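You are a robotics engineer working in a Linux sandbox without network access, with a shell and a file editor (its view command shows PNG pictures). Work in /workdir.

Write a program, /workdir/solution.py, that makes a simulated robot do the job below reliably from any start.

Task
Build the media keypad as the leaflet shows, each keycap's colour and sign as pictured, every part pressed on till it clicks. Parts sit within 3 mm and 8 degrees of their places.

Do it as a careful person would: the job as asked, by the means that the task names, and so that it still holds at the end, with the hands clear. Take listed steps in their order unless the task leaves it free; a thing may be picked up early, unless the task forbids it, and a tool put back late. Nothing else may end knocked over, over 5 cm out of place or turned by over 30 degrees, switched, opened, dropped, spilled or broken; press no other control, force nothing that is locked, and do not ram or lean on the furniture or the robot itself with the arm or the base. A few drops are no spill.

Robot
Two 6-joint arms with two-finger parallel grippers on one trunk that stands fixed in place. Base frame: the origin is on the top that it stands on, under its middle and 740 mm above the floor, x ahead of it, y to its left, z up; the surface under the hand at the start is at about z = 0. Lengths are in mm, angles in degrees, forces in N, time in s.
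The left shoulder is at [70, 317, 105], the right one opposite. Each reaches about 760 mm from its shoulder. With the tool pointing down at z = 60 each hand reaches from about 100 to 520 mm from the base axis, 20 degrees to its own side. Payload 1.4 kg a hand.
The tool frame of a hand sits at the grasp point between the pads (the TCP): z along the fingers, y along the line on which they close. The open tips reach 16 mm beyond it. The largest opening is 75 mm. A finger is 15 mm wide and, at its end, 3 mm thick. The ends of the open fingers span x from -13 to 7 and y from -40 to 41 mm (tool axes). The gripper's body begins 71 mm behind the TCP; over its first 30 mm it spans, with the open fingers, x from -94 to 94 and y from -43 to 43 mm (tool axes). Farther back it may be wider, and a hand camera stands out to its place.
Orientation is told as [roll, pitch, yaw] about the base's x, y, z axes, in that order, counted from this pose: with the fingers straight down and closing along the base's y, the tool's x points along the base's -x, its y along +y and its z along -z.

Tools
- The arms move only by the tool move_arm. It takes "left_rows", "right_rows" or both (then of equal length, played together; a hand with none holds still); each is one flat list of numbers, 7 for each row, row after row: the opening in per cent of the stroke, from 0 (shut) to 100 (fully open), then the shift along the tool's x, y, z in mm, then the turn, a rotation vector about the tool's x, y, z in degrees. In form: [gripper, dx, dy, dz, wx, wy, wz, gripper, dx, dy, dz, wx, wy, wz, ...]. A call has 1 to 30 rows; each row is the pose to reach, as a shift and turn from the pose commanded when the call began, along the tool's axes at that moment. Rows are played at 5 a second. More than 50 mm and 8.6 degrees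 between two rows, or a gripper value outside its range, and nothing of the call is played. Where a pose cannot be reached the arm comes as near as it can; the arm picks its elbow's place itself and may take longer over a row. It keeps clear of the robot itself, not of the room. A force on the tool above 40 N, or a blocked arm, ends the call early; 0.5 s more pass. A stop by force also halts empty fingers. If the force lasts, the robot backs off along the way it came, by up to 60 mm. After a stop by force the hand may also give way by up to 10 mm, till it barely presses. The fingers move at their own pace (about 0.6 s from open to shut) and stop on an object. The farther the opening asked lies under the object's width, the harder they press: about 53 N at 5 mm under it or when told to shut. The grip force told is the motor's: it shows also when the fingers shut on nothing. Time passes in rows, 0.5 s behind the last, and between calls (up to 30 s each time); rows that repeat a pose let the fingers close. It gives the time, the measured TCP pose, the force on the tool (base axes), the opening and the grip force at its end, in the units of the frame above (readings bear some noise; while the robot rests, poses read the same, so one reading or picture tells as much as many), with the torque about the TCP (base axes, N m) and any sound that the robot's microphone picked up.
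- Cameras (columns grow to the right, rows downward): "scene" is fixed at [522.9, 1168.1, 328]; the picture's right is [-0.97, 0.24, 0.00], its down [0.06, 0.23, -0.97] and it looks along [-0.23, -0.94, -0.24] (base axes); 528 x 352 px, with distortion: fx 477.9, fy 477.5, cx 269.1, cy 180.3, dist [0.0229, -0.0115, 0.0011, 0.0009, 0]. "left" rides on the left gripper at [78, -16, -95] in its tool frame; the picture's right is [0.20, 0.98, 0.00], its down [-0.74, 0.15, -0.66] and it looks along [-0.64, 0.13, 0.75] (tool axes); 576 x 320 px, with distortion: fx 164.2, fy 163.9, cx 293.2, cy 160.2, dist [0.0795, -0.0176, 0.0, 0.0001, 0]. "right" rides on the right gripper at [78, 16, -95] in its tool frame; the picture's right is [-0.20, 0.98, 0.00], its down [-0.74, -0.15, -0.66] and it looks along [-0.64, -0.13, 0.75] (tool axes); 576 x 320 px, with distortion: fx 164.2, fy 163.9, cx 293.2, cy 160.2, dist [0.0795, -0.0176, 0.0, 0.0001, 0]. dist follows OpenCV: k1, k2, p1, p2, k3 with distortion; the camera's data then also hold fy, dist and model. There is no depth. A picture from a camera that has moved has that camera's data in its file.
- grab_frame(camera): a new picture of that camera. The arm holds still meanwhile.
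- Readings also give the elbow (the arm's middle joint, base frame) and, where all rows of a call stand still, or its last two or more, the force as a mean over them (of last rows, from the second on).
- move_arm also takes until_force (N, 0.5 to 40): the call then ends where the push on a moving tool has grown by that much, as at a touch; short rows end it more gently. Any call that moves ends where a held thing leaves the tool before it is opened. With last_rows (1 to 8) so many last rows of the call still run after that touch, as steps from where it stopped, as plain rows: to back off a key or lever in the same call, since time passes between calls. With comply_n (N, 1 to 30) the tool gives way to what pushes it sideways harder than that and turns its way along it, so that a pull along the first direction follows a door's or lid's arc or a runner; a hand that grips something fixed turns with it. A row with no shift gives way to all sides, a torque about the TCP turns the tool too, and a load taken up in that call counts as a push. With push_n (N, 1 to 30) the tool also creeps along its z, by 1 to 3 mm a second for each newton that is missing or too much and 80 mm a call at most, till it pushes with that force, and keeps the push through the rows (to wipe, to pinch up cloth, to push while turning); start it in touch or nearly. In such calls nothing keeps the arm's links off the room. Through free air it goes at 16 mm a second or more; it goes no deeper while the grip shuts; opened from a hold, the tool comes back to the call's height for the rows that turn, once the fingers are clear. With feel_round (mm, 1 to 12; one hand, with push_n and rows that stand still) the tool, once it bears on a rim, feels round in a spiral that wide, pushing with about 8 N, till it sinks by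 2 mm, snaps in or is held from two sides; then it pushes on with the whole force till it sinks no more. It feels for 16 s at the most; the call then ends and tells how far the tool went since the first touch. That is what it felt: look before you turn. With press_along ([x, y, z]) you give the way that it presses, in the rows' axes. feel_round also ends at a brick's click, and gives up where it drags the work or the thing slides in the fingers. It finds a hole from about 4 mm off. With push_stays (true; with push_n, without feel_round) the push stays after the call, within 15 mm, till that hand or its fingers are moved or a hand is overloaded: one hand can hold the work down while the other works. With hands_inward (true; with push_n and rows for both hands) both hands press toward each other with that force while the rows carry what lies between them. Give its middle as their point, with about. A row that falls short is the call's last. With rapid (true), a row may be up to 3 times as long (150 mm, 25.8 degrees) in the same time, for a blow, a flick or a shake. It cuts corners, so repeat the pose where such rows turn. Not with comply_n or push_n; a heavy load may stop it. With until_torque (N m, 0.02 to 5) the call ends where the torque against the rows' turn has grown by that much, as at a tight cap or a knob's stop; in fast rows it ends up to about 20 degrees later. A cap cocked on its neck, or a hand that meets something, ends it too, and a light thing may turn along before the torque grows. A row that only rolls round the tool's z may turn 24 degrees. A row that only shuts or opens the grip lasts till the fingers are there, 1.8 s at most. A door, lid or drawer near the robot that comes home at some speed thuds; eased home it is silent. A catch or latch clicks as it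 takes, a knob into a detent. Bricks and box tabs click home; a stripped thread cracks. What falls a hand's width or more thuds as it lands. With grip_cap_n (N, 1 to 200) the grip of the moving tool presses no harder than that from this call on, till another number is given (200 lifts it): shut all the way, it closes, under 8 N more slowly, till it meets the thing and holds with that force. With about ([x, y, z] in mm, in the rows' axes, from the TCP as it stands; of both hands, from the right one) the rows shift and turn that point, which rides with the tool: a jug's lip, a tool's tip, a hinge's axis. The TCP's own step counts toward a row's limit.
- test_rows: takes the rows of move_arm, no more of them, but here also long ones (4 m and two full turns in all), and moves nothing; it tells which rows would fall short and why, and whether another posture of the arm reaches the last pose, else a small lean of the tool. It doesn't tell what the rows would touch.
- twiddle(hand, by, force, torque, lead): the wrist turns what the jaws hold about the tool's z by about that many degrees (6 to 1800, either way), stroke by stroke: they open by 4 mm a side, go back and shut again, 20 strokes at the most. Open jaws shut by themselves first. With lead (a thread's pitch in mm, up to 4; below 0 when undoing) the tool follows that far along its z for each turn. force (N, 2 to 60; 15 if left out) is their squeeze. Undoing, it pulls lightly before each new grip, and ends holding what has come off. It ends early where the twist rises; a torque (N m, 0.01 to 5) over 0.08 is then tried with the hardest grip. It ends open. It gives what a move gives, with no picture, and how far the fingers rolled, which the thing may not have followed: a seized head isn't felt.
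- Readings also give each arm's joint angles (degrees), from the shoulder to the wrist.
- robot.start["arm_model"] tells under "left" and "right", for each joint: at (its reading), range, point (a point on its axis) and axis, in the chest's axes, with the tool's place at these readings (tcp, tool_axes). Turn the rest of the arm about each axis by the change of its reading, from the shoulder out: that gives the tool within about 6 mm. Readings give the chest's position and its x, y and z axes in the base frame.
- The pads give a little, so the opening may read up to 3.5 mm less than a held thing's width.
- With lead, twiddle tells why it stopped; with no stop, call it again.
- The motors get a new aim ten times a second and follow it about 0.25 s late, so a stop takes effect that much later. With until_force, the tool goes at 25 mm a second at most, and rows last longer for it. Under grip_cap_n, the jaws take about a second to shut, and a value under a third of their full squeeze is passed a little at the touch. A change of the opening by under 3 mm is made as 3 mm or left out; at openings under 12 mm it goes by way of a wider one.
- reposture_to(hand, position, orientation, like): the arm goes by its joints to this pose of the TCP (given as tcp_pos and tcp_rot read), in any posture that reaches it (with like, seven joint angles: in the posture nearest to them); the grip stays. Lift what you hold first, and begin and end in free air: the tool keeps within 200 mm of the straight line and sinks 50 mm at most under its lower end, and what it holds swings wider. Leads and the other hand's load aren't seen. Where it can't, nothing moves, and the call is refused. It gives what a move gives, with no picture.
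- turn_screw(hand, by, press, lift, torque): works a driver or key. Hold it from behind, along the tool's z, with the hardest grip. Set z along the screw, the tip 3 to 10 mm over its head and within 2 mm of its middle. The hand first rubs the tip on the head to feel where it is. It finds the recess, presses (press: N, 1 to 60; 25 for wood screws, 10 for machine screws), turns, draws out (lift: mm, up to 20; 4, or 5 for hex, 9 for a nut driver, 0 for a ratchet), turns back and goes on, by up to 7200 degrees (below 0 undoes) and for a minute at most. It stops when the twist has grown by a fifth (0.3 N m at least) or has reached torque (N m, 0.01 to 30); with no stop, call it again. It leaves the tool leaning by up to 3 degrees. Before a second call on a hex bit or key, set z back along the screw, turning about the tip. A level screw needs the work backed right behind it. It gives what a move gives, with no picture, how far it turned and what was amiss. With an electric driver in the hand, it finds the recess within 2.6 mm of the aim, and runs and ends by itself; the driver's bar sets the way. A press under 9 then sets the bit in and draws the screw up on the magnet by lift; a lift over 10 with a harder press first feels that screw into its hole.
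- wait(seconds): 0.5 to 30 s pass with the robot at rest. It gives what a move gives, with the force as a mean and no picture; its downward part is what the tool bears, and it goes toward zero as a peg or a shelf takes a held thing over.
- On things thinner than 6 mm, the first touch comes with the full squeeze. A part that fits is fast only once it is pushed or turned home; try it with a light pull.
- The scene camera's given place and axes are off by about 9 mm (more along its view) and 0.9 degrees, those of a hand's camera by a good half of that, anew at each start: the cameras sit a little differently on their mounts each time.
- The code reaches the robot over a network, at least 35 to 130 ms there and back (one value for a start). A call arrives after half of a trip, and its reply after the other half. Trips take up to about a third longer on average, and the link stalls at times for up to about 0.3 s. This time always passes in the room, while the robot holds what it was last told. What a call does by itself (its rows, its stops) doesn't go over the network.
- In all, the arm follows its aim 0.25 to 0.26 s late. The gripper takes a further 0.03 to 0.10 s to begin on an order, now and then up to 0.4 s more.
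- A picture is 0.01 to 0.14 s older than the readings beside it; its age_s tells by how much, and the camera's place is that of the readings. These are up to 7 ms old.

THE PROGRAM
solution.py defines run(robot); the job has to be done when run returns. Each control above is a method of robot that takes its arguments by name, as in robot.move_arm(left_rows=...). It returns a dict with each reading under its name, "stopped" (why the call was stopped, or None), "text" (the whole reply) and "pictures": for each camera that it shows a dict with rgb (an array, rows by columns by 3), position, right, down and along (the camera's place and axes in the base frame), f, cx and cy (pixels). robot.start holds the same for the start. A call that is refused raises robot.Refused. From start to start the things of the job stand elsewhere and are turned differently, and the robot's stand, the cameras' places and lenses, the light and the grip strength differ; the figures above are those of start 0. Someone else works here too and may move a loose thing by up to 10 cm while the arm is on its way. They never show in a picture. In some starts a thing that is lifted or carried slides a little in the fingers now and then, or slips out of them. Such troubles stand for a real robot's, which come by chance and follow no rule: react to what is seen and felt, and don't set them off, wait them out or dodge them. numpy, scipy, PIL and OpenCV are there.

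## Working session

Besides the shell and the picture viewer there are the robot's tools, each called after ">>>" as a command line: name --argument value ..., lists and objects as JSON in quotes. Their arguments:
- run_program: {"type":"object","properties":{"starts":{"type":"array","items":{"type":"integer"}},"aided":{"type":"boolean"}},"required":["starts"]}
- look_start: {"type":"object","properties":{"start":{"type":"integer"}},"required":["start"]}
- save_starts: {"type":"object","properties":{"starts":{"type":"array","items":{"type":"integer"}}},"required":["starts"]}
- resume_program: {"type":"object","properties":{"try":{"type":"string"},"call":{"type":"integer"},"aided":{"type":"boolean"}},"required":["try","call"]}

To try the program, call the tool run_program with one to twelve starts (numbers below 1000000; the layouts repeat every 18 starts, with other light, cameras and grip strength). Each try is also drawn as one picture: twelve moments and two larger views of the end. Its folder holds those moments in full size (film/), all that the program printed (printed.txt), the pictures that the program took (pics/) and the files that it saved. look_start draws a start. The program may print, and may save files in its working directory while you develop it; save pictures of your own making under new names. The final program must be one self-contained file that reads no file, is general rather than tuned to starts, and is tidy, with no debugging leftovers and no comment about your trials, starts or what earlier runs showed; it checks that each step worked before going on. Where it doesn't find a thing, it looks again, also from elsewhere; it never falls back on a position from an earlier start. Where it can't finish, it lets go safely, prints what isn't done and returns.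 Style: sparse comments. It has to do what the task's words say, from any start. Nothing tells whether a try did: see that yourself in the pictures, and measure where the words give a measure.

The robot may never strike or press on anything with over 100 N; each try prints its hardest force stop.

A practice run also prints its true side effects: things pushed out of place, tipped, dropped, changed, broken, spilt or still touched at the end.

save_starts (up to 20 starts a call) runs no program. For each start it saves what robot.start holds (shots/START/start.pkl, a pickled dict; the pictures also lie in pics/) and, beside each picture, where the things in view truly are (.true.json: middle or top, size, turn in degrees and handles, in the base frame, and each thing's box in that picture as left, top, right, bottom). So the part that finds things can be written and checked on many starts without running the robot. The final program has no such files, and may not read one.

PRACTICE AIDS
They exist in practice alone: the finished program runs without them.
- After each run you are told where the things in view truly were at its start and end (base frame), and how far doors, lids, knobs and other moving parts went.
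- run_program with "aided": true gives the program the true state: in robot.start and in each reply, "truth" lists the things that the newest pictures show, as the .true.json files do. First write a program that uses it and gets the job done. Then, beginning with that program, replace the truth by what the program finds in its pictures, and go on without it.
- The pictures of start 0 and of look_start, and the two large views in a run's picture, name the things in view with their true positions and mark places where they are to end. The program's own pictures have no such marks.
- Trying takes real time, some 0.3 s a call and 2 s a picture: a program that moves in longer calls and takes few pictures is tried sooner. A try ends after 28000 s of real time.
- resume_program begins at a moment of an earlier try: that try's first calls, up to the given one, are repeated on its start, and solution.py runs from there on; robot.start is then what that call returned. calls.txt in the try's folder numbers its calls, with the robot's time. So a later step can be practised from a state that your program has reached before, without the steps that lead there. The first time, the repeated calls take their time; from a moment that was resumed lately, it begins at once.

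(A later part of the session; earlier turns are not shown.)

```bash
cd /workdir; cat src/d_arm.py src/d_view.py src/e_hand.py
```

```text
class Arm:
    """Kinematics of the left arm, from the robot's own description."""

    JOINTS = [0, 1, 3, 4, 5, 6]

    def __init__(self, start):
        model, chest = start["arm_model"]["left"], np.array(start["chest position"])
        self.rest, self.limits, self.points, self.axes = (
            np.array(model[key], float)[self.JOINTS] for key in ("at", "range", "point", "axis"))
        self.points += chest
        self.axes /= np.linalg.norm(self.axes, axis=1, keepdims=True)
        self.tool = frame(squared(np.array(model["tool_axes"]).T), model["tcp"] + chest)
        self.root = self.points[0] * (1, 1, 0)
        gap = self.points[4] - self.points[5]
        self.wrist = place(inverse(self.tool), self.points[5] + self.axes[5] * (gap @ self.axes[5]))
        self.length = np.linalg.norm(np.diff([*self.points[1:4], place(self.tool, self.wrist)], axis=0), axis=1).sum()

    def chain(self, q):
        """The tool's pose, and a point and the direction of each joint's axis."""
        R, t = np.eye(3), np.zeros(3)
        points, axes = np.empty((6, 3)), np.empty((6, 3))
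        for i, step in enumerate(self.axes * (q - self.rest)[:, None]):
            points[i], axes[i] = R @ self.points[i] + t, R @ self.axes[i]
            R = R @ turn(step)
            t = points[i] - R @ self.points[i]
        return frame(R, t) @ self.tool, points, axes

    def pose(self, q):
        return self.chain(q)[0]

    def rates(self, q, point=None):
        """The tool's pose, and how a point on it shifts and turns for a degree of each joint."""
        T, points, axes = self.chain(q)
        return T, np.vstack([np.radians(cross(axes, (T[:3, 3] if point is None else point) - points)).T, axes.T])

    def solve(self, T, near=None):
        """Joint angles for a pose, or None if it lies beyond the arm's length."""
        if norm(place(T, self.wrist) - self.points[1]) > self.length:
            return None
        if near is None:
            swung = heading(place(T, self.wrist) - self.root) - heading(place(self.tool, self.wrist) - self.root)
            near = np.array([self.rest[0] + wrap(swung) * self.axes[0, 2], 35, 120, 50, 90, 0])
            near[5] = turn_vector(T[:3, :3] @ self.pose(near)[:3, :3].T) @ self.chain(near)[2][5]
        q = np.array(near, float)
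        for _ in range(25):
            now, J = self.rates(q)
            error = offset(T, now)
            if norm(error) < 0.01:
                q[5] = wrap(q[5])
                return q
            step = np.linalg.solve(J.T @ J + 1e-4 * np.eye(6), J.T @ error)
            q += step * min(1, 25 / np.abs(step).max())
        return None

    def room(self, q):
        """Degrees left to the nearest joint limit."""
        return -99 if q is None else float(np.minimum(q - self.limits[:, 0], self.limits[:, 1] - q).min())

    def weight(self, q):
        """Gravity's torque at each joint."""
        T, p, axes = self.chain(q)
        centres = np.array([(p[1] + p[2]) / 2, (p[2] + p[3]) / 2, p[3], p[5], place(T, (-44, 0, -95))])
        loads = np.triu(np.ones((6, 5)), -1) * [1.4, 1.0, 0.5, 0.4, 0.7] * 9.81e-3
        return (cross(loads @ centres - loads.sum(1)[:, None] * p, -Z) * axes).sum(1)


TABLE = np.array([130, 152, 114], np.float32)


def tones(rgb):
    r, g, b = np.moveaxis(rgb, -1, 0) + 6
    return (r - g) / (r + g), (g - b) / (g + b), (r + g + b) / 3


class View:
    """A picture with its colours balanced on the table's green, and what each pixel looks like."""

    def __init__(self, picture, lens=None, balance=None):
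        self.lens, self.light = lens or Lens(picture), 1.0
        self.pose = frame(squared(np.c_[picture["right"], picture["down"], picture["along"]]), picture["position"])
        self.rgb = picture["rgb"].astype(np.float32)
        soft = blur(self.rgb, 1.0)
        r, g, b = soft.transpose(2, 0, 1)
        green = (g > r * 0.99) & (g > b * 1.12) & (g < r * 1.5) & (g > 45)
        if balance is None:
            balance = TABLE / np.median(soft[green], 0) if green.any() else np.ones(3, np.float32)
        elif green.mean() > 0.12:
            balance = 0.8 * balance + 0.2 * TABLE / np.median(soft[green], 0)
        self.balance = balance
        self.rgb *= balance
        self.valid = np.ones(self.lens.shape, np.float32)
        warm, yellowish, bright = tones(blur(self.rgb, 0.6))
        table = ramp(-warm, 0.005, 0.045) * ramp(yellowish, 0.03, 0.08) * ramp(warm, -0.17, -0.12)
        orange = ramp(warm, 0.18, 0.26) * ramp(yellowish, 0.1, 0.2)
        grey = ramp(-abs(warm - 0.02), -0.1, -0.06) * ramp(-abs(yellowish - 0.06), -0.14, -0.08) * (1 - table)
        high = cv2.morphologyEx(bright, cv2.MORPH_CLOSE, np.ones((25, 25), np.uint8))
        usual = cv2.medianBlur(np.clip(bright, 0, 255).astype(np.uint8), 61)
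        white = grey * ramp(bright / usual, 1.1, 1.3)
        self.looks = {"table": table * ramp(bright, 30, 45), "orange": orange * ramp(bright, 30, 45), "white": white,
                      "grey": grey * ramp(bright, 55, 85), "tray": (grey - white) * ramp(bright, 40, 60),
                      "paper": grey * ramp(bright, 130, 230), "dark": ramp(1 - bright / high, 0.15, 0.55),
                      "black": ramp(-bright, -110, -80) * (1 - orange) * (1 - table)}
        for name in ("blue", "green", "purple", "yellow", "red"):
            own = tones(np.array(PAINT[name], np.float32))
            self.looks[name] = ramp(-np.hypot(warm - own[0], yellowish - own[1]), -0.26, -0.14) * ramp(bright, 30, 45)
        self.looks["copper"] = ramp(warm, 0.1, 0.15) * ramp(yellowish, 0.18, 0.26)
        self.looks["other"] = np.maximum(1 - table - orange, 0)

    def pixels(self, points):
        return self.lens.project(place(inverse(self.pose), points))

    def beneath(self, pixel, height):
        """The point at that height which a pixel shows."""
        ray = self.pose[:3, :3] @ cv2.getRectSubPix(self.lens.rays, (1, 1), tuple(map(float, pixel)))[0, 0]
        return self.pose[:3, 3] + ray * (height - self.pose[2, 3]) / min(ray[2], -0.05)

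    def shows(self, points):
        """The share of the points that are in the picture and not behind the fingers."""
        return float(self.sample(self.valid, np.array(points)[None]).mean())

    def sample(self, image, points):
        """The image's values at a grid of points; zero outside the picture."""
        uv = self.pixels(points).astype(np.float32)
        return cv2.remap(image, uv[..., 0], uv[..., 1], cv2.INTER_LINEAR)

    def outline(self, pieces, pose):
        """Marks the pixels that the pieces cover."""
        mask = np.zeros(self.lens.shape, np.uint8)
        for piece in pieces:
            a, b = piece.points[piece.edges.T]
            uv = self.pixels(place(pose, np.vstack([a, (a + b) / 2])))
            cv2.fillConvexPoly(mask, cv2.convexHull(np.clip(uv * 16, -3e4, 3e4).astype(np.int32)), 1, shift=4)
        return mask

    def hide(self, pieces, pose, margin=0):
        self.valid = self.valid * (1 - cv2.dilate(self.outline(pieces, pose), np.ones((2 * margin + 1,) * 2, np.uint8)))


def border(z, w, d, count=6):
    corners = np.array(oblong(z, w, d))
    return np.vstack([np.linspace(a, b, count, endpoint=False) for a, b in zip(corners, np.roll(corners, 1, 0))])


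def search(views, probes, centre, radius, cell, yaws):
    """The places on the table where probes (look, weight, points) fit the views, best first, with scores up to 1."""
    pad = int(max(np.linalg.norm(np.array(points)[:, :2], axis=1).max() for _, _, points in probes) / cell) + 2
    half = int(radius / cell)
    steps = np.arange(-half - pad, half + pad + 1) * cell
    x, y = np.meshgrid(centre[0] + steps, centre[1] + steps, indexing="ij")
    maps, seen, taps = {}, {}, []
    for look, weight, points in probes:
        for point in points:
            z = round(point[2])
            if (look, z) not in maps:
                grid = np.dstack([x, y, np.full_like(x, z)])
                if z not in seen:
                    seen[z] = sum(v.sample(v.valid, grid) for v in views)
                total = sum(v.sample((2 * v.looks[look] - 1) * v.valid, grid) for v in views)
                maps[look, z] = blur(total / np.maximum(seen[z], 1), 0.5), np.minimum(seen[z], 1)
            taps.append((*maps[look, z], weight / len(points), point))
    size, spots = 2 * half + 1, np.array([tap[3] for tap in taps])
    scores, whole = np.zeros((len(yaws), size, size), np.float32), sum(abs(weight) for _, weight, _ in probes)
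    for score, yaw in zip(scores, yaws):
        shown = np.zeros_like(score)
        for (image, mask, weight, _), (i, j, _) in zip(taps, np.round(place(spin(0, 0, yaw), spots) / cell).astype(int) + pad):
            score += weight * image[i:i + size, j:j + size]
            shown += abs(weight) * mask[i:i + size, j:j + size]
        score /= 0.25 * whole + 0.75 * np.maximum(shown, 0.3 * whole)
    near = int(14 / cell)
    while True:
        k, i, j = np.unravel_index(scores.argmax(), scores.shape)
        yield float(scores[k, i, j]), shift(x[i + pad, 0], y[0, j + pad], 0) @ spin(0, 0, yaws[k])
        scores[:, max(i - near, 0):i + near + 1, max(j - near, 0):j + near + 1] = -1
PLAY = np.array([0.21, 0.52, 0.48, 0.24, 0.26, 0.24])


class Gauge:
    """Learns from flat things on the table how the true arm differs from its readings."""

    def __init__(self, arm):
        self.arm, self.marks = arm, {}
        self.state = np.r_[0, -1, 0, 0, 0, 0, 0, 0.06, 0.08, 0.7, 0, 0, 0.14, 0, 0, 0, 0.08, 0.08, -2.2, 1.5, 0, -0.2, 0, 0]
        self.spread = np.diag(np.r_[0, [2.0] * 5, 0, 0.08, 0.1, 0.3, 0.2, 0, 0.04, 0, 0, 0.03, 0.05, 0.04,
                                    [1.2] * 3, [0.3] * 3] ** 2)

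    def bend(self, q, side):
        return self.state[:6] + self.state[6:12] * self.arm.weight(q) - self.state[12:18] * side

    def flange(self):
        return nudge(np.eye(4), self.state[18:24])

    def hand(self, q, side):
        return self.arm.pose(q + self.bend(q, side)) @ self.flange()

    def mark(self, name):
        x, y, z, yaw = self.state[self.marks[name]]
        return shift(x, y, z) @ spin(0, 0, yaw)

    def rates(self, q, side, point):
        """How each unknown shifts and turns the hand at a point, and how each joint does."""
        hand, J = self.hand(q, side), self.arm.rates(q + self.bend(q, side), point)[1]
        R, H = hand[:3, :3], np.zeros((6, len(self.state)))
        H[:, :18] = np.hstack([J, J * self.arm.weight(q), -J * side])
        H[:3, 18:21], H[3:, 21:24] = R, R
        H[:3, 21:24] = np.radians(cross(R.T, point - hand[:3, 3])).T
        return H, J

    def taught(self, name, height, view, fit):
        """The gauge after a flat thing was seen, and how unlikely that sight was, in standard deviations."""
        gauge = copy.copy(self)
        gauge.marks = dict(self.marks)
        return gauge, gauge.learn(name, height, view, fit)

    def learn(self, name, height, view, fit):
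        seen = inverse(view.hand) @ fit.pose
        if name not in self.marks:
            self.marks[name] = np.arange(4) + len(self.state)
            self.state = np.r_[self.state, fit.pose[:2, 3], height, heading(fit.pose[:3, 0])]
            self.spread = np.pad(self.spread, (0, 4))
            self.spread[self.marks[name], self.marks[name]] = np.array([100, 100, 0.3, 30]) ** 2
        before, q, side = self.state.copy(), view.q, view.side
        for _ in range(3):
            pose = self.hand(q, side) @ seen
            H, J = self.rates(q, side, pose[:3, 3])
            H[[0, 1, 2, 5], self.marks[name]] = -1
            noise = 4 * np.linalg.inv(fit.information + 1e-3 * np.eye(6)) + 0.07 ** 2 * J @ J.T
            noise += np.diag(np.repeat([0.4, 0.15], 3) ** 2)
            surprise = offset(self.mark(name), pose) + H @ (self.state - before)
            total = H @ self.spread @ H.T + noise
            gain = self.spread @ H.T @ np.linalg.inv(total)
            self.state = before + gain @ surprise
        self.spread = self.spread - gain @ total @ gain.T
        return math.sqrt(surprise @ np.linalg.solve(total, surprise))


class Hand:
    """The left hand: where it truly is, how to move it, and what its camera sees."""

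    def __init__(self, robot):
        self.robot, self.arm = robot, Arm(robot.start)
        self.gauge = Gauge(self.arm)
        self.q, self.lag, self.side, self.opening = self.arm.rest, np.zeros(6), np.zeros(6), 75.0
        self.snapped, self.barred = False, []
        self.note(robot.start, self.q)
        view = View(robot.start["pictures"]["left"])
        self.lens, self.balance, self.mount = view.lens, None, None
        self.drawn_mount = inverse(self.arm.pose(self.q)) @ view.pose

    def note(self, reply, aim):
        R = Rotation.from_euler("xyz", reply["left_tcp_rot"], degrees=True).as_matrix() @ np.diag([-1.0, 1, -1])
        self.reply, self.width = reply, reply["left_width"]
        self.force = np.array(reply.get("left_mean force") or reply["left_force"])
        self.blocked = self.force[2] > 2.2
        self.snapped |= any(sound in str(reply.get("heard")) for sound in ("snap", "click"))
        self.follow(frame(R, reply["left_tcp_pos"]), np.array(reply["left_joint angles"])[Arm.JOINTS], aim)

    def follow(self, tool, rough, aim):
        q = self.arm.solve(tool, rough)
        q = rough if q is None or np.abs(q - rough).max() > 1 else q
        self.side = np.clip(self.side + (q - self.q) / 0.15, -1, 1)
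        trail = np.where(np.abs(q - self.q) > 0.15, np.sign(q - self.q), aim - q)
        self.q, self.lag = q, np.clip(trail, -PLAY, PLAY)

    @property
    def pose(self):
        return self.gauge.hand(self.q, self.side)

    @property
    def give(self):
        """How far the arm yields to each newton that presses on the hand from below."""
        return 0.036 * float(np.square(self.arm.rates(self.q)[1][2]).sum())

    def joints(self, pose, near=None):
        """The readings at which the hand is at that pose, or None."""
        q = self.arm.solve(pose @ inverse(self.gauge.flange()), near)
        return None if q is None else q - self.gauge.bend(q, 0)

    def rows(self, aims, sunk=0):
        origin = inverse(raised(self.arm.pose(self.q + self.lag), -sunk))
        steps = [origin @ self.arm.pose(aim) for aim in aims]
        return [float(v) for step in steps for v in (self.opening / 0.75, *step[:3, 3], *turn_vector(step))]

    def clears(self, pose):
        """Asks the robot whether the arm keeps off its own body at a pose near the shoulder."""
        inward = (self.arm.root - pose[:3, 3]) * (1, 1, 0)
        if norm(inward) > 230:
            return True
        q = self.joints(shift(*unit(inward) * 3) @ raised(pose, -5))
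        if q is None or any(np.abs(q - other).max() < 2.5 for other in self.barred):
            return False
        if "no clear posture" in self.robot.test_rows(left_rows=self.rows(np.linspace(self.q, q, 5)[1:]))["text"]:
            self.barred.append(q)
            return False
        return True

    def send(self, aims, sunk=None, **options):
        """Commands joint angles; a hand that bears on something has its command sunk into it, which is taken back."""
        sunk = self.blocked * min(self.force[2], 6) * self.give if sunk is None else sunk
        for first in range(0, len(aims), 30):
            some = aims[first:first + 30]
            self.note(self.robot.move_arm(left_rows=self.rows(some, sunk * (first == 0)), **options), some[-1])
            if self.reply["stopped"]:
                return False
        return True

    def aims(self, stations, stride):
        """Commands that lead through these joint angles, leading each joint by its play."""
        aims, last = [self.q + self.lag], self.q - self.gauge.state[12:18] * self.side
        for q in stations:
            way = np.where(np.abs(q - last) > 0.04, np.sign(q - last), 0)
            lead = way * (PLAY + self.gauge.state[12:18])
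            still = np.clip(aims[-1], last - 1.5 * PLAY, last + 1.5 * PLAY)
            start, aim = np.where(way, last + lead, still), np.where(way, q + lead, still)
            steps = [self.arm.rates(between)[1] @ (aim - start) for between in np.linspace(start, aim, 3)]
            count = int(max(max(norm(step[:3]) / stride, norm(step[3:]) / 6.5) for step in steps)) + 1
            aims += list(np.linspace(start, aim, count + 1)[1:])
            last = np.where(way, q, last)
        return aims[1:]

    def go(self, poses, stride=30, rest=0, **options):
        stations = [self.joints(pose) for pose in poses]
        if any(self.arm.room(q) < 0 for q in stations):
            return False
        aims = self.aims(stations, stride)
        return self.send(aims + aims[-1:] * rest, **options)

    def creep(self, pose, point, weights):
        """The small step of the fewest joints that brings a point of the hand there; the others rest mid-play."""
        now, slack = self.pose, self.gauge.state[12:18]
        J = self.arm.rates(self.q + self.gauge.bend(self.q, self.side), place(now, point))[1] * weights[:, None]
        error = offset(pose @ shift(*point), now @ shift(*point)) * weights
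        options = []
        for used in itertools.product((0, 1), repeat=6):
            A = J * used
            step = np.linalg.solve(A.T @ A + 0.05 * np.eye(6), A.T @ error)
            lead = (np.sign(step) * (PLAY + slack) - slack * self.side) * used
            risk = np.linalg.norm(J, axis=0) * (0.2 * np.abs(lead - self.lag) + 0.03) * used
            options.append((norm(A @ step - error) ** 2 + norm(risk) ** 2 + 9 * (not any(used)), step + lead))
        return self.q + min(options, key=lambda option: option[0])[1]

    def settle(self, pose, sideways=0.6, upright=1.0, tries=6, point=(2, 0, 16)):
        """Creeps up on a pose until a point of the hand is where it belongs."""
        weights = np.array([1, 1, sideways / upright, 0.4, 0.4, 0.4])
        for _ in range(tries):
            error = offset(pose @ shift(*point), self.pose @ shift(*point))
            if norm(error[:2]) < sideways and abs(error[2]) < upright and norm(error[3:]) < 2.2:
                return True
            if not (self.go([pose]) if norm(error) > 12 else self.send([self.creep(pose, point, weights)])):
                break
        return False

    def slant(self, point):
        """How a point moves for each millimetre that the shoulder alone lowers it."""
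        rate = self.arm.rates(self.q, point)[1][:3, 1]
        return rate / -rate[2]

    def sink(self, depth):
        """Lowers the hand by the shoulder alone, which keeps the other joints' play out of it."""
        lag = self.lag * self.blocked
        lag[1] = max(lag[1], PLAY[1])
        turned = np.eye(6)[1] * depth / -self.arm.rates(self.q)[1][2, 1]
        aims = list(np.linspace(self.q + lag, self.q + lag + turned, int(depth / 3) + 2)[1:])
        return self.send(aims + aims[-1:] * 2, 0)

    def ease(self):
        """Takes back a push without moving."""
        for _ in range(4):
            if self.force[2] > 3:
                self.stay(3, min(0.8 * self.give * self.force[2], 40))

    def stay(self, rows, sunk=0, **options):
        return self.send([self.q + self.lag] * rows, sunk, **options)

    def grip(self, opening):
        self.opening = opening
        self.stay(3)

    def look(self):
        view = View(self.robot.grab_frame(camera="left")["pictures"]["left"], self.lens, self.balance)
        self.follow(view.pose @ inverse(self.drawn_mount), self.q, self.q + self.lag)
        view.q, view.side, self.balance = self.q, self.side, view.balance
        if self.mount is None:
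            self.find_fingers(view)
        self.locate(view).hide(finger_pieces(self.width, more=1.0), view.hand)
        return view

    def locate(self, view):
        view.hand = self.gauge.hand(view.q, view.side)
        view.pose = view.hand @ self.mount
        return view

    def find_fingers(self, view):
        """Measures where the camera sits on the hand."""
        view.pose = self.drawn_mount
        fit = Fit(Model(finger_pieces(self.width)), [view], np.eye(4), (5, 0.1), ((8, 8), (4, 8), (2, 6), (1, 8)))
        # The pads meet things a little beyond the fingers' visible ends.
        self.mount = shift(0.8, 0, -1.2) @ inverse(fit.pose) @ self.drawn_mount
```

```bash
cd /workdir; cat src/f_kinds.py src/f_things.py src/g_room.py
```

```text
class Kind:
    """A sort of part: its shape, its looks, the ways it can lie and where it is held."""

    def __init__(self, name, model, looks, rests, core, tips, fold=1, foot=0.0, home=0, never=None, enough=0.3):
        self.name, self.model, self.fold, self.foot, self.never, self.enough = name, model, fold, foot, never, enough
        self.upper = Model([piece for piece in model.pieces if piece.high[2] > 0])
        self.shown = Model(self.upper.pieces + [Piece([oblong(-foot - 3, *core[:2]), oblong(-1.5, *core[:2])], "mask")] * (foot > 0))
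        self.low, self.high = model.corners.min(0), model.corners.max(0)
        self.middle, self.radius = (self.low + self.high) / 2, norm(self.high - self.low) / 2
        self.rests, self.home = [spin(*rest) for rest in rests], spin(home, 0, 0)[2, :3]
        self.core, self.tips, self.looks = core, tips, list(looks)
        disc, ring = circle(9, 8, n=6), circle(9, 2 * self.radius + 10)
        self.probes = [(look, weight * sign, points) for look, weight in looks.items()
                       for sign, points in ((1, disc), (-1, ring))]

    def bottom(self, pose):
        return place(pose, self.model.corners)[:, 2].min()

    def centre(self, pose):
        return place(pose, self.middle)

    def sighted(self, pose, eye, spot, floor, sunk=False):
        """The pose shifted to lie on a floor, on the line of sight to a spot."""
        height = floor + self.centre(pose)[2] - (pose[2, 3] if sunk else self.bottom(pose))
        return shift(*eye + (spot - eye) * (height - eye[2]) / (spot[2] - eye[2]) - self.centre(pose)) @ pose

    def settled(self, pose):
        """The pose it falls into when let go on the table, and by how many degrees."""
        ups = [(rest @ spin(0, 0, a))[2, :3] for rest in self.rests for a in range(0, 360, 360 // self.fold)]
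        fall = min((swing(pose[:3, :3] @ up, Z) for up in ups), key=norm)
        pose = nudge(pose, np.r_[0, 0, 0, fall])
        return shift(0, 0, -self.bottom(pose)) @ pose, norm(fall)


SWITCH = Kind("switch", switch_model(), {"red": 1, "grey": 1, "other": 1}, [(0, 0, 0), (79, 0, 0), (113, 0, 0)],
              core=(15.6, 15.6, 2.8), tips=0.2, fold=4, foot=6.2)
CAPS = [Kind(colour + " keycap", cap_model(colour), {colour: 1},
             [(0, 0, 0), (105, 0, 0), (-105, 0, 0), (0, 105, 0), (0, -105, 0), (180, 0, 0)],
             core=(18, 18, 4.4), tips=2.0, never="red" if colour == "white" else None, enough=0.25)
        for colour in SIGNS]
DISPLAY = Kind("display", display_model(), {"black": 1, "other": 0.5},
               [(0, 0, 0), (24, 0, 0), (90, 0, 0), (-90, 0, 0), (-59, 0, 0), (180, 0, 0), (0, 90, 0), (0, -90, 0)],
               core=(34, 20, 9.8), tips=3.0, foot=6.6, home=15, enough=0.25)
KNOB = Kind("knob", knob_model(), {"copper": 1}, [(0, 0, 0), (90, 0, 0)], core=(22, 22, 13.3), tips=4.0, fold=24,
            enough=0.62)
KINDS = [SWITCH, *CAPS, DISPLAY, KNOB]


class Site:
    """A part's place in the case, and the heights above it at which a part catches, may have missed, and clears."""

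    def __init__(self, name, kind, at, seat, heights, fine):
        self.name, self.kind, self.pose, self.in_row = name, kind, shift(*at, seat), at in HOLES
        (self.catch, self.doubt, self.entry, self.clear), self.fine = heights, fine
        self.pieces = [piece.moved(self.pose) for piece in kind.upper.pieces]


SITES = [Site(f"switch {i + 1}", SWITCH, at, 0.0, (1.7, 4.8, 6.2, 8.7), 0.6) for i, at in enumerate(HOLES)]
SITES += [Site(kind.name, kind, at, 6.6, (1.0, 5.5, 3.7, 11.5), 0.8) for kind, at in zip(CAPS, HOLES)]
SITES += [Site("display", DISPLAY, SLOT_BODY, 0.0, (5.0, 8.5, 6.6, 9.5), 0.45),
          Site("knob", KNOB, SHAFT, 1.0, (1.0, 8.5, 10.2, 13), 0.8)]


class Part:
    """A loose part, where it is thought to lie."""

    def __init__(self, kind, pose):
        self.kind, self.merit = kind, 1.0
        self.lay(pose)

    def lay(self, pose):
        self.pose, self.centre, self.block = pose, self.kind.centre(pose), prism(place(pose, self.kind.model.corners))

    def refine(self):
        return self


class Sighting(Part):
    """A part as one view shows it: the best of all the ways it could lie at a spot."""

    def __init__(self, kind, view, spot, floors):
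        self.kind, self.view, self.eye, self.leans, self.merit = kind, view, view.pose[:3, 3], False, 0
        self.ground = ["table"] + ["orange"] * (kind is not KNOB)
        self.ground += ["tray"] * any(height in (TRAY_FLOOR, CASE_HEIGHT) for height, _ in floors)
        self.around = spot + np.array(circle(-7, 2 * kind.radius + 10) + circle(9, 2 * kind.radius + 10))
        self.spot, self.patches = spot, {floor: Patch(view, self.model(floor), self.around, 1, self.ground) for floor in floors}
        trials = self.tried(kind.rests[:1], 15)
        if self.merit < max(0.5, kind.enough):
            self.tried(kind.rests[1:], 30, trials)

    def tried(self, rests, step, trials=()):
        """Slides the part over the picture in each way of lying, and takes the best."""
        kind, view, spot, trials = self.kind, self.view, self.spot, list(trials)
        reach = int(view.lens.f * 0.6 * kind.radius / norm(spot - self.eye)) + 1
        for (floor, patch), rest in itertools.product(self.patches.items(), rests):
            span = 360 // kind.fold if abs(rest[2, 2]) > 0.999 else 360
            for yaw in range(0, span, step) if rest[2, 2] > 0.999 or not floor[1] else ():
                pose = kind.sighted(spin(0, 0, yaw) @ rest, self.eye, spot, *floor)
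                score, slid = patch.slide(pose, reach)
                pose = kind.sighted(pose, self.eye, view.beneath(view.pixels(spot) + slid, spot[2]), *floor)
                trials.append((score, pose, floor))
        trials.sort(key=lambda trial: -trial[0])
        if trials:
            self.take(*trials[0][1:])
        return trials

    def model(self, floor):
        return self.kind.upper if floor[1] else self.kind.model

    def take(self, pose, floor):
        kind = self.kind
        self.lay(pose)
        self.floor, self.merit = floor, self.patches[floor].merit(pose)
        if kind.never:
            top = place(pose, circle(kind.high[2], 4))
            self.merit -= float(self.view.sample(self.view.looks[kind.never], top[None]).mean())

    def fit(self, pose, floor, tilt, plan):
        guess = self.kind.sighted(pose, self.eye, self.kind.centre(pose), *floor)
        fit = Fit(self.model(floor), [self.view], guess, (8, 8, 0.2 + tilt / 20, tilt, tilt, 30), plan,
                  around=self.around, ground=self.ground)
        fit.floor = floor
        fit.cost += 0.1 * fit.area * (fit.pose[2, 2] < 0.8) - 0.5 * fit.patches[0].slide(fit.pose, 0)[0]
        return fit

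    def refine(self):
        """Fits the likeliest different poses closely, at rest and leaning."""
        trials, chosen = self.tried(self.kind.rests, 15), []
        for upright in (True, False):
            group = []
            for _, pose, floor in trials:
                if len(group) < 6 and (pose[2, 2] > 0.8) == upright and all(
                        floor != other or norm(offset(pose, near)[3:]) > 25 for near, other in group):
                    group.append((pose, floor))
            chosen += group
        fits = sorted((self.fit(*trial, 1, ((1, 8),)) for trial in chosen), key=lambda fit: fit.cost)
        resting = fits[0]
        for _ in range(2):
            fits = [self.fit(fit.pose, fit.floor, 15, ((1, 6),)) for fit in fits[:4]]
        leaning = min(fits, key=lambda fit: fit.cost)
        self.leans = leaning.cost < resting.cost - 0.12 * resting.area - 8
        self.found = leaning if self.leans else resting
        self.take(self.found.pose, self.found.floor)
        return self
def at_height(z, places):
    return [(x, y, z) for x, y in places]


def case_probes(filled=0):
    holes = at_height(CASE_HEIGHT, HOLES[filled:] + [SLOT])
    plain = at_height(CASE_HEIGHT, [(x, y) for x in (14, 54) for y in (-20, 0, 20)] + [(x, 0) for x, _ in HOLES[:3]])
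    return [("grey", 1, border(CASE_HEIGHT, 118, 78)), ("grey", -0.5, border(CASE_HEIGHT, 140, 100)),
            ("table", 0.5, border(0, 146, 106)), ("grey", 0.5, plain), ("dark", -0.5, plain),
            ("dark", len(holes) / 7, holes)]


def holder_probes():
    return [("orange", 1, border(12, 192, 88, 8)), ("orange", -1, border(12, 218, 114, 8))]


def tray_probes():
    return [("grey", 1, border(6, 214, 114, 8)), ("table", 1, border(4, 244, 144, 8)),
            ("paper", -0.5, border(6, 150, 90, 4))]


def leaflet_face():
    """The printed face's frame in the leaflet's own: x along its foot, y up its slope."""
    return shift(0, -96, 0) @ spin(63, 0, 0)


def leaflet_probes():
    def rim(side, low, high):
        return place(leaflet_face(), [(x, low, 0) for x in np.linspace(-200, 200, 12)]
                     + [(x, y, 0) for x in (-side, side) for y in (40, 100, 160, 220, 280)]
                     + [(x, high, 0) for x in (-100, 0, 100)])

    return [("paper", 1, rim(204, 6, 290)), ("paper", -1, rim(218, -8, 306)),
            ("table", 0.5, [(x, -108, 0) for x in np.linspace(-200, 200, 12)])]
def finger_points():
    """One finger's surface, with y counted outward from its pad."""
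    points = []
    for z in (16.8, 13, 10, 7, 4, 0, -5, -12, -20, -30, -42, -52):
        back, front, inner, outer, rear = (np.interp(z, FINGER[:, 0], column) for column in FINGER.T[1:])
        for share in np.linspace(0, 1, 5 if z > 5 else 7):
            x = front + (back - front) * share
            points += [(x, inner, z), (x, outer + (rear + 1 - outer) * share, z)]
    return np.array(points)


def box_points(low, high, counts):
    return np.array(list(itertools.product(*(np.linspace(*ends) for ends in zip(low, high, counts)))))


TIPS = finger_points()
BODY = np.vstack([box_points((-94, -43, -150), (-20, 43, -71), (3, 3, 3)),
                  box_points((-20, -60, -101), (30, 60, -66), (2, 4, 2)),
                  box_points((64, -30, -110), (94, -2, -80), (2, 2, 2)),
                  circle(-170, 120, n=8), circle(-240, 120, n=8)])
OUTLINE = np.vstack([BODY, box_points((-4, -20, 16), (8, 20, 16), (2, 2, 1)), oblong(-50, 72, 90, (-28, 0))])
HEADROOM = 50.0


def fingers_at(*widths):
    return np.vstack([TIPS * (1, side, 1) + (0, side * width / 2, 0) for width in widths for side in (1, -1)])


class Block:
    """A box that the hand keeps clear of."""

    def __init__(self, pose, low, high, margin=0.0):
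        low, high = np.array(low, float), np.array(high, float)
        self.pose = pose @ shift(*(low + high) / 2)
        self.inward, self.half, self.margin = inverse(self.pose), (high - low) / 2, margin

    def gap(self, points):
        beyond = np.abs(place(self.inward, points)) - self.half
        return float((np.linalg.norm(np.maximum(beyond, 0), axis=1) + np.minimum(beyond.max(1), 0)).min()) - self.margin

    def under(self, points, aside):
        """The height of an upright block, widened a little, beneath each point."""
        within = (np.abs(place(self.inward, points))[:, :2] < self.half[:2] + aside).all(1)
        return within * (self.pose[2, 3] + self.half[2])


def prism(points):
    (x, y), (w, d), yaw = cv2.minAreaRect(np.float32(points[:, :2]))
    return Block(shift(x, y, 0) @ spin(0, 0, yaw), (-w / 2, -d / 2, 0), (w / 2, d / 2, points[:, 2].max()))


def gap(blocks, points):
    return min(block.gap(points) for block in blocks)


class Stuck(Exception):
    """A step could not be done."""


class Room:
    """What stands on the table, and the ways past it."""

    def __init__(self, hand):
        self.hand, self.arm, self.low, self.parts = hand, hand.arm, {}, []
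        self.tall = {"pole": Block(np.eye(4), (-1, -1, 0), (1, 1, 600), 52),
                     "base": Block(shift(*self.arm.root), (-1, -1, 0), (1, 1, 165), 66)}
        self.dice = np.random.default_rng(0)

    def allows(self, q, pose, slack=0.0):
        return (self.arm.room(q) > 4 - slack / 3 and 14 - slack < q[2] < 147 + slack / 2
                and gap(self.tall.values(), place(pose, OUTLINE)) > -slack)

    def reaches(self, *poses):
        return all(self.allows(self.hand.joints(pose), pose) for pose in poses)

    def blocks(self, near, without=None):
        blocks = sum(self.low.values(), [part.block for part in self.parts if part is not without])
        return [block for block in blocks if block.gap([near]) < 170]

    @staticmethod
    def headroom(blocks, points, aside):
        """How far the points can go straight down."""
        points = points[points[:, 2] < points[:, 2].min() + 40]
        return float((points[:, 2] - np.max([0 * points[:, 2]] + [b.under(points, aside) for b in blocks], 0)).min())

    def floor(self, point):
        tops = [self.low[name][0] for name in ("case", "holder", "tray") if name in self.low]
        return max([0.0] + [2 * top.half[2] for top in tops if top.gap([np.r_[point[:2], 2]]) < 0])

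    def floors(self, kind, eye, spot):
        """What a part seen at a spot could lie on, and whether it would be sunk into it."""
        floors = []
        for height in (0, TRAY_FLOOR, HOLDER_HEIGHT, CASE_HEIGHT):
            point = eye + (spot - eye) * (height + 6 - eye[2]) / (spot[2] - eye[2])
            if any(abs(self.floor(point + aside) - height) < 0.1 for aside in circle(0, 10, n=6)):
                floors += [(height, sunk) for sunk in (False, True) if not sunk or kind.foot and height > 10]
        return floors or [(0, False)]

    def unhidden(self, view, spot):
        """The view without those pixels of the holder that may lie in front of a spot beside it."""
        if "holder" not in self.low or not -5 < self.low["holder"][0].gap([spot * (1, 1, 0.6)]) < 30:
            return view
        view, rays = copy.copy(view), view.lens.rays @ view.pose[:3, :3].T
        distance = np.hypot(rays[..., 0], rays[..., 1]) * (HOLDER_HEIGHT - view.pose[2, 3]) / np.minimum(rays[..., 2], -0.05)
        nearer = distance < norm((spot - view.pose[:3, 3])[:2]) + 3
        orange = cv2.morphologyEx(np.uint8(view.looks["orange"] > 0.5), cv2.MORPH_OPEN, np.ones((5, 5), np.uint8))
        view.valid = view.valid * ~(nearer & (cv2.dilate(orange, np.ones((3, 3), np.uint8)) > 0))
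        return view

    def above(self, pose, load=()):
        """The pose lifted until the fingertips and their load pass over everything low."""
        lowest = place(pose, np.vstack([OUTLINE, *load]))[:, 2].min()
        return shift(0, 0, max(HEADROOM - lowest, 0)) @ pose

    def free(self, start, goal, points, floor):
        for q in np.linspace(start, goal, int(np.abs(goal - start).max() / 3) + 3)[1:-1]:
            pose = self.hand.gauge.hand(q, 0)
            if not self.allows(q, pose, 6) or place(pose, points)[:, 2].min() < floor:
                return False
        return True

    def route(self, start, goal, load):
        points = np.vstack([OUTLINE, *load])
        floor = min([HEADROOM] + [place(self.hand.gauge.hand(q, 0), points)[:, 2].min() for q in (start, goal)]) - 4
        if self.free(start, goal, points, floor):
            return [goal]
        for spread in np.linspace(2, 25, 400):
            via = start + (goal - start) * self.dice.uniform(0.2, 0.8) + self.dice.normal(0, spread, 6)
            if self.free(via, goal, points, floor) and self.free(start, via, points, floor):
                return [via, goal]
        raise Stuck("no clear way for the arm")

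    def lift(self, load=()):
        """Straight up out of the low things, as far as the arm reaches."""
        hand = self.hand
        for share in (1, 0.7, 0.4):
            pose = nudge(hand.pose, share * offset(self.above(hand.pose, load), hand.pose))
            if pose[2, 3] < hand.pose[2, 3] + 4:
                return True
            if self.allows(hand.joints(pose), pose, 8):
                return hand.go([pose], stride=14)
        return True

    def travel(self, pose, load=()):
        hand = self.hand
        if not self.lift(load):
            return False
        aims = hand.aims(self.route(hand.q, hand.joints(pose), load), 34)
        return hand.send(aims + aims[-1:])

    def lookout(self, point, distance, yaw, pitch, beyond, load):
        """A pose near the one asked from which the hand's camera sees a point well, or None."""
        facing = shift(*point) @ spin(0, 0, heading(point - self.arm.root))
        options = itertools.product(range(-20, 41, 10), (1, 0.6, 0), (0, 40, 80, -40), (0, 25, -25, 70, -70))
        for lean, share, back, aside in sorted(options, key=lambda o: abs(o[0] - pitch) + abs(yaw) * (1 - o[1]) / 2
                                               + abs(o[2]) / 3 + abs(o[3])):
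            pose = (facing @ shift(-back, 0, 0) @ spin(0, -lean, 0) @ spin(0, 0, yaw * share + aside)
                    @ shift(beyond, 0, distance) @ DOWN)
            pose = self.above(pose, load)
            if self.reaches(pose):
                return pose
        return None
```

```bash
cd /workdir; cat src/h_survey.py src/i_plan.py
```

```text
class Survey:
    """Finds the things on the table, and gauges the arm on the case and the holder."""

    HEIGHTS = {"case": CASE_HEIGHT, "holder": HOLDER_HEIGHT}
    ENOUGH = {"case": 0.5, "holder": 0.6, "tray": 0.68, "leaflet": 0.3}

    def __init__(self, robot):
        self.robot, self.hand = robot, Hand(robot)
        self.room, self.gauge = Room(self.hand), self.hand.gauge
        self.scene = View(robot.start["pictures"]["scene"])
        self.views, self.places, self.seated, self.held, self.dropped = [], {}, [], None, False
        self.probes = {"case": case_probes(), "holder": holder_probes(), "tray": tray_probes(),
                       "leaflet": leaflet_probes()}
        self.grid = np.dstack(np.meshgrid(np.arange(0.0, 800, 5), np.arange(0.0, 800, 5), [0], indexing="ij"))
        self.green = np.zeros(self.grid.shape[:2], np.float32)

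    @property
    def load(self):
        return [place(self.held.pose, self.held.kind.model.corners)] if self.held else []

    def look(self):
        view = self.hand.look()
        self.views = self.views[-11:] + [view]
        near = np.linalg.norm(self.grid - view.pose[:3, 3], axis=2) < 420
        self.green = np.maximum(self.green, near * view.sample(view.looks["table"] * view.valid, self.grid))
        return view

    def look_at(self, point, distance, yaw=0, pitch=10, beyond=20):
        pose = self.room.lookout(np.asarray(point, float), distance, yaw, pitch, beyond, self.load)
        if pose is not None:
            self.room.travel(pose, self.load)
        return self.look()

    def sweep(self, yaw=0):
        """Views of all the table within reach."""
        for reach, headings in ((220, (60, 15, -30, -70)), (400, (-15, 15, 45)), (560, (40, 15))):
            for towards in headings:
                yield self.look_at(self.room.arm.root + turn(Z * (towards + yaw / 5)) @ X * reach, 100, yaw)

    def seek(self, name, views, near=None, radius=130):
        """The likeliest place of a large thing, with its score."""
        centre, radius = (self.room.arm.root, 700) if near is None else (near[:3, 3], radius)
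        yaws = np.arange(0, 360 if name in ("case", "leaflet") else 180, 4)
        if name in self.gauge.marks:
            yaws = heading(self.places[name][:3, 0]) + np.arange(-44, 45, 4)
        _, rough = next(search(views, self.probes[name], centre, radius, 5.0, yaws))
        return self.adjust(name, views, rough, 12)

    def adjust(self, name, views, pose, radius):
        yaws = heading(pose[:3, 0]) + np.arange(-5, 5.1)
        return next(search(views, self.probes[name], pose[:3, 3], radius, 1.5, yaws))

    def set(self, name, pose, margin=10):
        self.places[name] = pose = level(pose, self.HEIGHTS.get(name, 0)) if name != "case" else pose
        foot = level(pose, 0)
        if name == "leaflet":
            self.room.tall[name] = Block(foot @ leaflet_face(), (-210, 0, -120), (210, 297, 0), margin)
            self.room.low[name] = [Block(foot, (-210, -96, 0), (210, 96, 3))]
        elif name == "tray":
            self.room.low[name] = [Block(foot, (-115, -65, 0), (115, 65, TRAY_FLOOR))]
            self.room.low[name] += [Block(foot, (x - w, y - d, 0), (x + w, y + d, 9)) for x, y, w, d in (
                (113, 0, 3, 65), (-113, 0, 3, 65), (0, 63, 115, 3), (0, -63, 115, 3))]
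        elif name == "holder":
            self.room.low[name] = [Block(foot, (-102, -50, 0), (102, 50, HOLDER_HEIGHT))]
        else:
            self.room.low[name] = [Block(foot, (-64, -44, 0), (64, 44, CASE_HEIGHT)),
                                   Block(foot @ shift(*SHAFT, 0), (-3, -3, 0), (3, 3, 28.5))]
            self.room.low[name] += [prism(place(pose @ site.pose, site.kind.model.corners)) for site in self.seated]

    def guesses(self, name):
        if name in self.places:
            yield self.places[name]
        scene = View(self.robot.grab_frame(camera="scene")["pictures"]["scene"], self.scene.lens)
        for views in itertools.chain([[scene], [self.hand.locate(view) for view in self.views]], zip(self.sweep())):
            score, pose = self.seek(name, views) if views else (0, None)
            if score > 0.7 * self.ENOUGH[name]:
                yield pose

    def find(self, name):
        """Sees a large thing from the hand: where it was last seen, else anywhere."""
        for pose in self.guesses(name):
            for _ in range(3):
                view = self.look_at(pose[:3, 3], *((70, 0, 10, 20) if name == "case" else (100, 0, 15, 0)))
                score, found = self.seek(name, [view], pose)
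                if score < 0.7 * self.ENOUGH[name]:
                    break
                if score > self.ENOUGH[name] and norm(offset(found, pose)[:2]) < 50:
                    self.set(name, level(found, self.HEIGHTS.get(name, 0)))
                    return view
                pose = found
        raise Stuck(f"the {name} is not to be seen")

    def fit(self, name, view, pose, slack, plan=((2, 10), (1, 10))):
        """The case's or the holder's pose near a guess, with what lies on them left out."""
        view = copy.copy(view)
        if self.held:
            view.hide(self.held.kind.model.pieces, view.hand @ self.held.pose, 2)
        if name == "holder":
            other = cv2.morphologyEx(np.uint8(view.looks["other"] > 0.5), cv2.MORPH_OPEN, np.ones((5, 5), np.uint8))
            view.valid = view.valid * (1 - cv2.dilate(other, np.ones((7, 7), np.uint8)))
        model = holder_model() if name == "holder" else case_model(sum((site.pieces for site in self.seated), []))
        flat = level(pose, self.HEIGHTS[name])
        guess = pose if pose[2, 3] else flat
        return Fit(model, [view], guess, slack, plan, flat, place(flat, model.corners))

    def calibrate(self, name, view):
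        """Lets the gauge learn from one view of the case or the holder."""
        score, rough = self.adjust(name, [view], self.places[name], 40)
        if score < 0.8 * self.ENOUGH[name]:
            return
        starts = [rough, self.places[name]] if name in self.gauge.marks else [rough]
        if name == "holder":
            starts += [rough @ shift(aside, 0, 0) for aside in (7, -7)]
            starts += [start @ spin(0, 0, 180) for start in starts if name not in self.gauge.marks]
        flat = [self.fit(name, view, start, (8, 8, 0.5, 0.04, 0.04, 3), ((2, 10),)) for start in starts]
        flat.sort(key=lambda fit: fit.cost / fit.area)
        fits = [self.fit(name, view, fit.pose, (8, 3), ((1, 14),)) for fit in flat[:3]]
        fit = min(fits, key=lambda fit: fit.cost / fit.area)
        if self.gauge.taught(name, self.HEIGHTS[name], view, fit)[1] < 9:
            self.gauge.learn(name, self.HEIGHTS[name], view, fit)
            for known in self.gauge.marks:
                self.set(known, self.gauge.mark(known))

    def track(self, name, view):
        """Follows a large thing in a view; false if it is not where it was."""
        score, rough = self.adjust(name, [view], self.places[name], 9)
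        if score < 0.8 * self.ENOUGH[name]:
            return False
        if name in self.HEIGHTS:
            slack = (4, 4, 0.4, 0.15, 0.15, 2) if name == "case" else (3, 3, 0.1, 0.05, 0.05, 1)
            fits = [self.fit(name, view, pose, slack) for pose in (self.places[name], rough)]
            self.tracked = min(fits, key=lambda fit: fit.cost / fit.area)
            self.set(name, self.tracked.pose)
        return True

    def see_leaflet(self, margin):
        score, pose = self.seek("leaflet", [self.hand.locate(view) for view in self.views], self.places.get("leaflet"))
        if score > self.ENOUGH["leaflet"]:
            self.set("leaflet", pose, margin)

    def begin(self):
        for name in self.probes:
            score, pose = self.seek(name, [self.scene])
            if score > 0.8 * self.ENOUGH[name]:
                self.set(name, level(pose, self.HEIGHTS.get(name, 0)), 50)
        for name, shots in (("case", ((60, 70, 0, 35), (60, -70, 10, 35), (45, 0, -10, 30))),
                            ("holder", ((70, -60, 25, 20), (70, 60, 25, 20)))):
            self.calibrate(name, self.find(name))
            self.see_leaflet(25)
            for shot in shots:
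                self.calibrate(name, self.look_at(self.places[name][:3, 3], *shot))
        self.find("tray")
        self.see_leaflet(10)
        for view in self.views[-4:]:
            self.notice(self.hand.locate(view), KINDS)

    def plausible(self, view, spot, kind):
        eye = view.pose[:3, 3]
        return (norm(spot - eye) < 300 and view.shows(spot + circle(0, 1.6 * kind.radius)) > 0.75
                and gap(self.room.tall.values(), np.linspace(eye, spot, 12)[3:]) > 0
                and (self.dropped or self.room.low["case"][0].gap([spot]) > 3)
                and all(norm((spot - place(self.places["case"], site.pose[:3, 3]))[:2]) > site.kind.radius + 3
                        for site in self.seated))

    def notice(self, view, kinds, centre=None, radius=170):
        """Renews the list of loose parts from a view."""
        centre = view.beneath(view.lens.centre - (0, 40), 9) if centre is None else centre
        eye, found = view.pose[:3, 3], []
        for kind in kinds:
            hits = itertools.takewhile(lambda hit: hit[0] > 0.25, search([view], kind.probes, centre, radius, 2.5, [0]))
            spots = (pose[:3, 3] + 9 * Z for _, pose in hits)
            for spot in itertools.islice((spot for spot in spots if self.plausible(view, spot, kind)), 10):
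                found.append(Sighting(kind, self.room.unhidden(view, spot), spot, self.room.floors(kind, eye, spot)))
        found = sorted((part for part in found if part.merit > part.kind.enough), key=lambda part: -part.merit)
        old = [part for part in self.room.parts if not (
            part.kind in kinds and np.abs(part.centre - centre)[:2].max() < radius - 8
            and norm(part.centre - eye) < 210 and self.plausible(view, part.centre, part.kind))]
        self.room.parts = []
        for part in found + old:
            if all(norm((part.centre - other.centre)[:2]) > (part.kind.radius + other.kind.radius) / 2
                   for other in self.room.parts):
                self.room.parts.append(part)
        return [part for part in found if part in self.room.parts]


def hand_frame(closing, pitch):
    """The hand's attitude that closes along a direction, pitched away from its camera."""
    down = unit(closing * closing[2] - Z)
    return frame(np.c_[cross(closing, down), closing, down]) @ spin(0, -pitch, 0)


PITCHES = (0, 7, -7, 14, -14, 21, -21, 28, -28, 34, -34, 40, 45, 50)
UPS = np.array([hand_frame(Y, pitch)[2, :3] for pitch in PITCHES[:-1]])


class Held:
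    """A part between the fingers: its pose in the hand, and whether that is known well."""

    def __init__(self, kind, pose, sure=True):
        self.kind, self.pose, self.sure = kind, pose, sure


class Grasp:
    def __init__(self, kind, core, faces, closing, pitch, aside):
        self.kind, self.core, self.faces, self.pitch = kind, core, faces, pitch
        self.width, self.skew = faces[1], angle(closing, core[:3, 1])
        attitude = hand_frame(closing, pitch)
        point = core[:3, 3] + Z * (kind.tips - faces[2] / 2 - abs(pitch) / 20) + cross(closing, -Z) * aside
        self.pose = shift(*point) @ attitude @ shift(-1.85 - 6 * np.clip(pitch / 30, -1, 1), 0, -16)
        self.align = np.r_[0, 0, 0, swing(core[:3, 1], closing)]

    def held(self, hand, pose):
        """The part's pose in the hand once the fingers have squared and centred it."""
        core = inverse(pose) @ self.core
        squared_core = inverse(hand) @ pose @ core
        squared_core = nudge(squared_core, np.r_[0, -squared_core[1, 3], 0, swing(squared_core[:3, 1], Y)])
        return squared_core @ inverse(core)

    def cover(self):
        """The area of a gripped face that lies on a pad."""
        length, _, height = self.faces
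        x, _, z = place(inverse(self.pose) @ self.core, FACE * (length, 0, height)).T
        return length * height * float(((z < 15.5) & (x < 7.5) & (x > z - 20)).mean())


FACE = box_points((-0.45, 0, -0.44), (0.45, 0, 0.44), (10, 1, 8))


class Planner:
    """Chooses grasps, ways into the case, and places to put a part down for a better grasp."""

    def __init__(self, survey):
        self.survey, self.room, self.hand = survey, survey.room, survey.hand
        self.failed = []

    def insertion(self, site, held):
        """The seated part's pose in the case that suits the hand best, or None."""
        options, load = [], [place(held, site.kind.model.corners)]
        for a in range(0, 360, 360 // site.kind.fold):
            way = site.pose @ spin(0, 0, a) @ inverse(held)
            pose = self.survey.places["case"] @ way
            if (angle(way[:3, 2], -Z) < 18 and (abs(way[1, 1]) > 0.9 or not site.in_row)
                    and self.room.reaches(pose, self.room.above(pose, load))):
                options.append((abs(self.hand.joints(pose)[5]), a))
        return site.pose @ spin(0, 0, min(options)[1]) if options else None

    def candidates(self, kind, pose, exact):
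        round_part = kind.fold > 4
        for a in range(0, 360, 15 if round_part else 90):
            core = pose @ spin(0, 0, a) @ shift(0, 0, kind.core[2] / 2)
            faces, axis = np.array(kind.core)[[1, 0, 2] if a % 180 == 90 else [0, 1, 2]], core[:3, 1]
            slope = 90 - angle(axis, Z)
            twists = (0,) if exact or round_part and pose[2, 2] > 0.8 else (0, 14, -14, 27, -27)
            for twist, rise in itertools.product(twists, {slope} if exact else {slope, 0, 10, -10}):
                closing = turn(Z * (heading(axis) + twist)) @ turn(-Y * rise) @ X
                if abs(rise) < 32 and angle(closing, axis) < 30:
                    for pitch, aside in itertools.product(PITCHES, (0,) if exact else (0, 4, -4)):
                        grasp = Grasp(kind, core, faces, closing, pitch, aside)
                        grasp.inside = grasp.held(grasp.pose, pose)
                        left = math.degrees(math.acos(min((UPS @ grasp.inside[:3, :3] @ kind.home).max(), 1)))
                        grasp.direct = grasp.skew < 3 and not aside and angle(grasp.inside[:3, 2], -Z) < 15.5
                        grasp.cost = (grasp.skew / 7 + abs(pitch) / 25 + abs(rise) / 15 + abs(aside) / 3
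                                      + max(left - 10, 0) / 8 + 6 * (not grasp.direct))
                        yield grasp

    def weigh(self, grasp, site, pose, blocks):
        """Adds what the surroundings cost, lifting the grasp clear of them."""
        if not self.room.reaches(grasp.pose, self.room.above(grasp.pose)):
            return math.inf
        corners = place(inverse(grasp.pose) @ pose, grasp.kind.model.corners)
        nominal, options = grasp.pose, []
        for spare, aside, extra in ((4.5, 2.5, 0), (3, 1.8, 1.5), (2.2, 1.0, 4)):
            opening = 2 * (np.abs(corners[:, 1]).max() + spare)
            points = place(nominal, np.vstack([fingers_at(opening, (opening + grasp.width) / 2, grasp.width), BODY]))
            room = self.room.headroom(blocks, points, aside)
            lift = max(0.5 - room, 0)
            grasp.pose = shift(0, 0, lift) @ nominal
            cover = grasp.cover()
            edgy = self.room.headroom(blocks, place(nominal, fingers_at(opening)), -1) > room + 1
            if cover > 1.5:
                options.append((extra + max(22 - cover, 0) / 5 + 8 / cover + 2 * edgy, spare, opening, lift, None if edgy else room + lift))
        if not options:
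            return math.inf
        cost, grasp.spare, grasp.opening, lift, grasp.drop = min(options, key=lambda option: option[0])
        grasp.pose = shift(0, 0, lift) @ nominal
        if grasp.direct and self.insertion(site, grasp.held(grasp.pose, pose)) is None:
            cost += 6
        steps = [offset(grasp.pose, other) for other in self.failed]
        cost += 3 * sum(norm(step[:2]) < 12 and norm(step[3:]) < 12 for step in steps)
        return grasp.cost + cost + max(12 - self.hand.arm.room(self.hand.joints(grasp.pose)), 0) / 8

    def grasp(self, site, pose, part=None, exact=False, like=None):
        """The best grasp of a part lying at a pose, or None."""
        blocks, queue = self.room.blocks(pose[:3, 3], part), []
        for number, grasp in enumerate(self.candidates(site.kind, pose, exact)):
            grasp.cost += 0 if like is None else min(norm(offset(grasp.pose, like.pose)[3:]) / 10, 2)
            heapq.heappush(queue, (grasp.cost, number, False, grasp))
        while queue and queue[0][0] < math.inf:
            _, number, weighed, grasp = heapq.heappop(queue)
            if not weighed:
                grasp.cost = self.weigh(grasp, site, pose, blocks)
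                heapq.heappush(queue, (grasp.cost, number, True, grasp))
            elif self.hand.clears(grasp.pose):
                return grasp
        return None

    def spots(self):
        """Free places on the table, the roomiest first."""
        root, options = self.room.arm.root, []
        green = 5 * cv2.distanceTransform(np.pad(np.uint8(self.survey.green > 0.5), (0, 1)), cv2.DIST_L2, 5)
        for reach, towards in itertools.product(range(220, 420, 20), range(-55, 70, 5)):
            spot = root + turn(Z * towards) @ X * reach
            free = min(gap(self.room.blocks(spot) + list(self.room.tall.values()), [spot + 2 * Z]), 60,
                       green[max(int(spot[0] / 5), 0), max(int(spot[1] / 5), 0)])
            if free > 25:
                tried = sum(norm((pose[:3, 3] - spot)[:2]) < 40 for pose in self.failed)
                options.append((abs(reach - 310) / 8 + norm(spot - self.hand.pose[:3, 3]) / 40 + 20 * tried - free, spot))
        chosen = []
        for _, spot in sorted(options, key=lambda option: option[0]):
            if all(norm(spot - other) > 60 for other in chosen):
                chosen.append(spot)
        return chosen[:5]

    def put_down(self, site, held):
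        """The hand's pose that leaves the part on the table as handy as can be."""
        kind, options = held.kind, []
        corners = place(held.pose, kind.model.corners)
        points = np.vstack([corners, fingers_at(self.hand.width, self.hand.width + 10)])
        for rank, spot in enumerate(self.spots()):
            blocks = self.room.blocks(spot)
            for yaw in (0, 30, -30, 60, -60, 90, -90):
                closing = turn(Z * (heading(spot - self.room.arm.root) + yaw)) @ Y
                attitudes = [hand_frame(closing, pitch) for pitch in PITCHES[:-1]]
                tried = 0
                for attitude in sorted(attitudes, key=lambda T: angle((T @ held.pose)[:3, :3] @ kind.home, Z)):
                    middle = kind.centre(attitude @ held.pose)
                    pose = shift(*(spot - middle)[:2], -place(attitude, points)[:, 2].min()) @ attitude
                    rest, fall = kind.settled(pose @ held.pose)
                    if (tried < 2 and fall < 32 and self.room.headroom(blocks, place(pose, BODY), 8) > 8
                            and self.room.headroom(blocks, place(pose, points), 8) > -0.1
                            and self.room.reaches(pose, self.room.above(pose, [corners]))):
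                        tried += 1
                        after = self.grasp(site, rest, exact=True)
                        options.append((rank + fall / 6 + abs(yaw) / 60 + (after.cost if after else 30), pose, rest))
            if options and min(option[0] for option in options) < rank + 5:
                break
        if not options:
            raise Stuck("no free place to put a part down")
        return min(options, key=lambda option: option[0])[1:]
```

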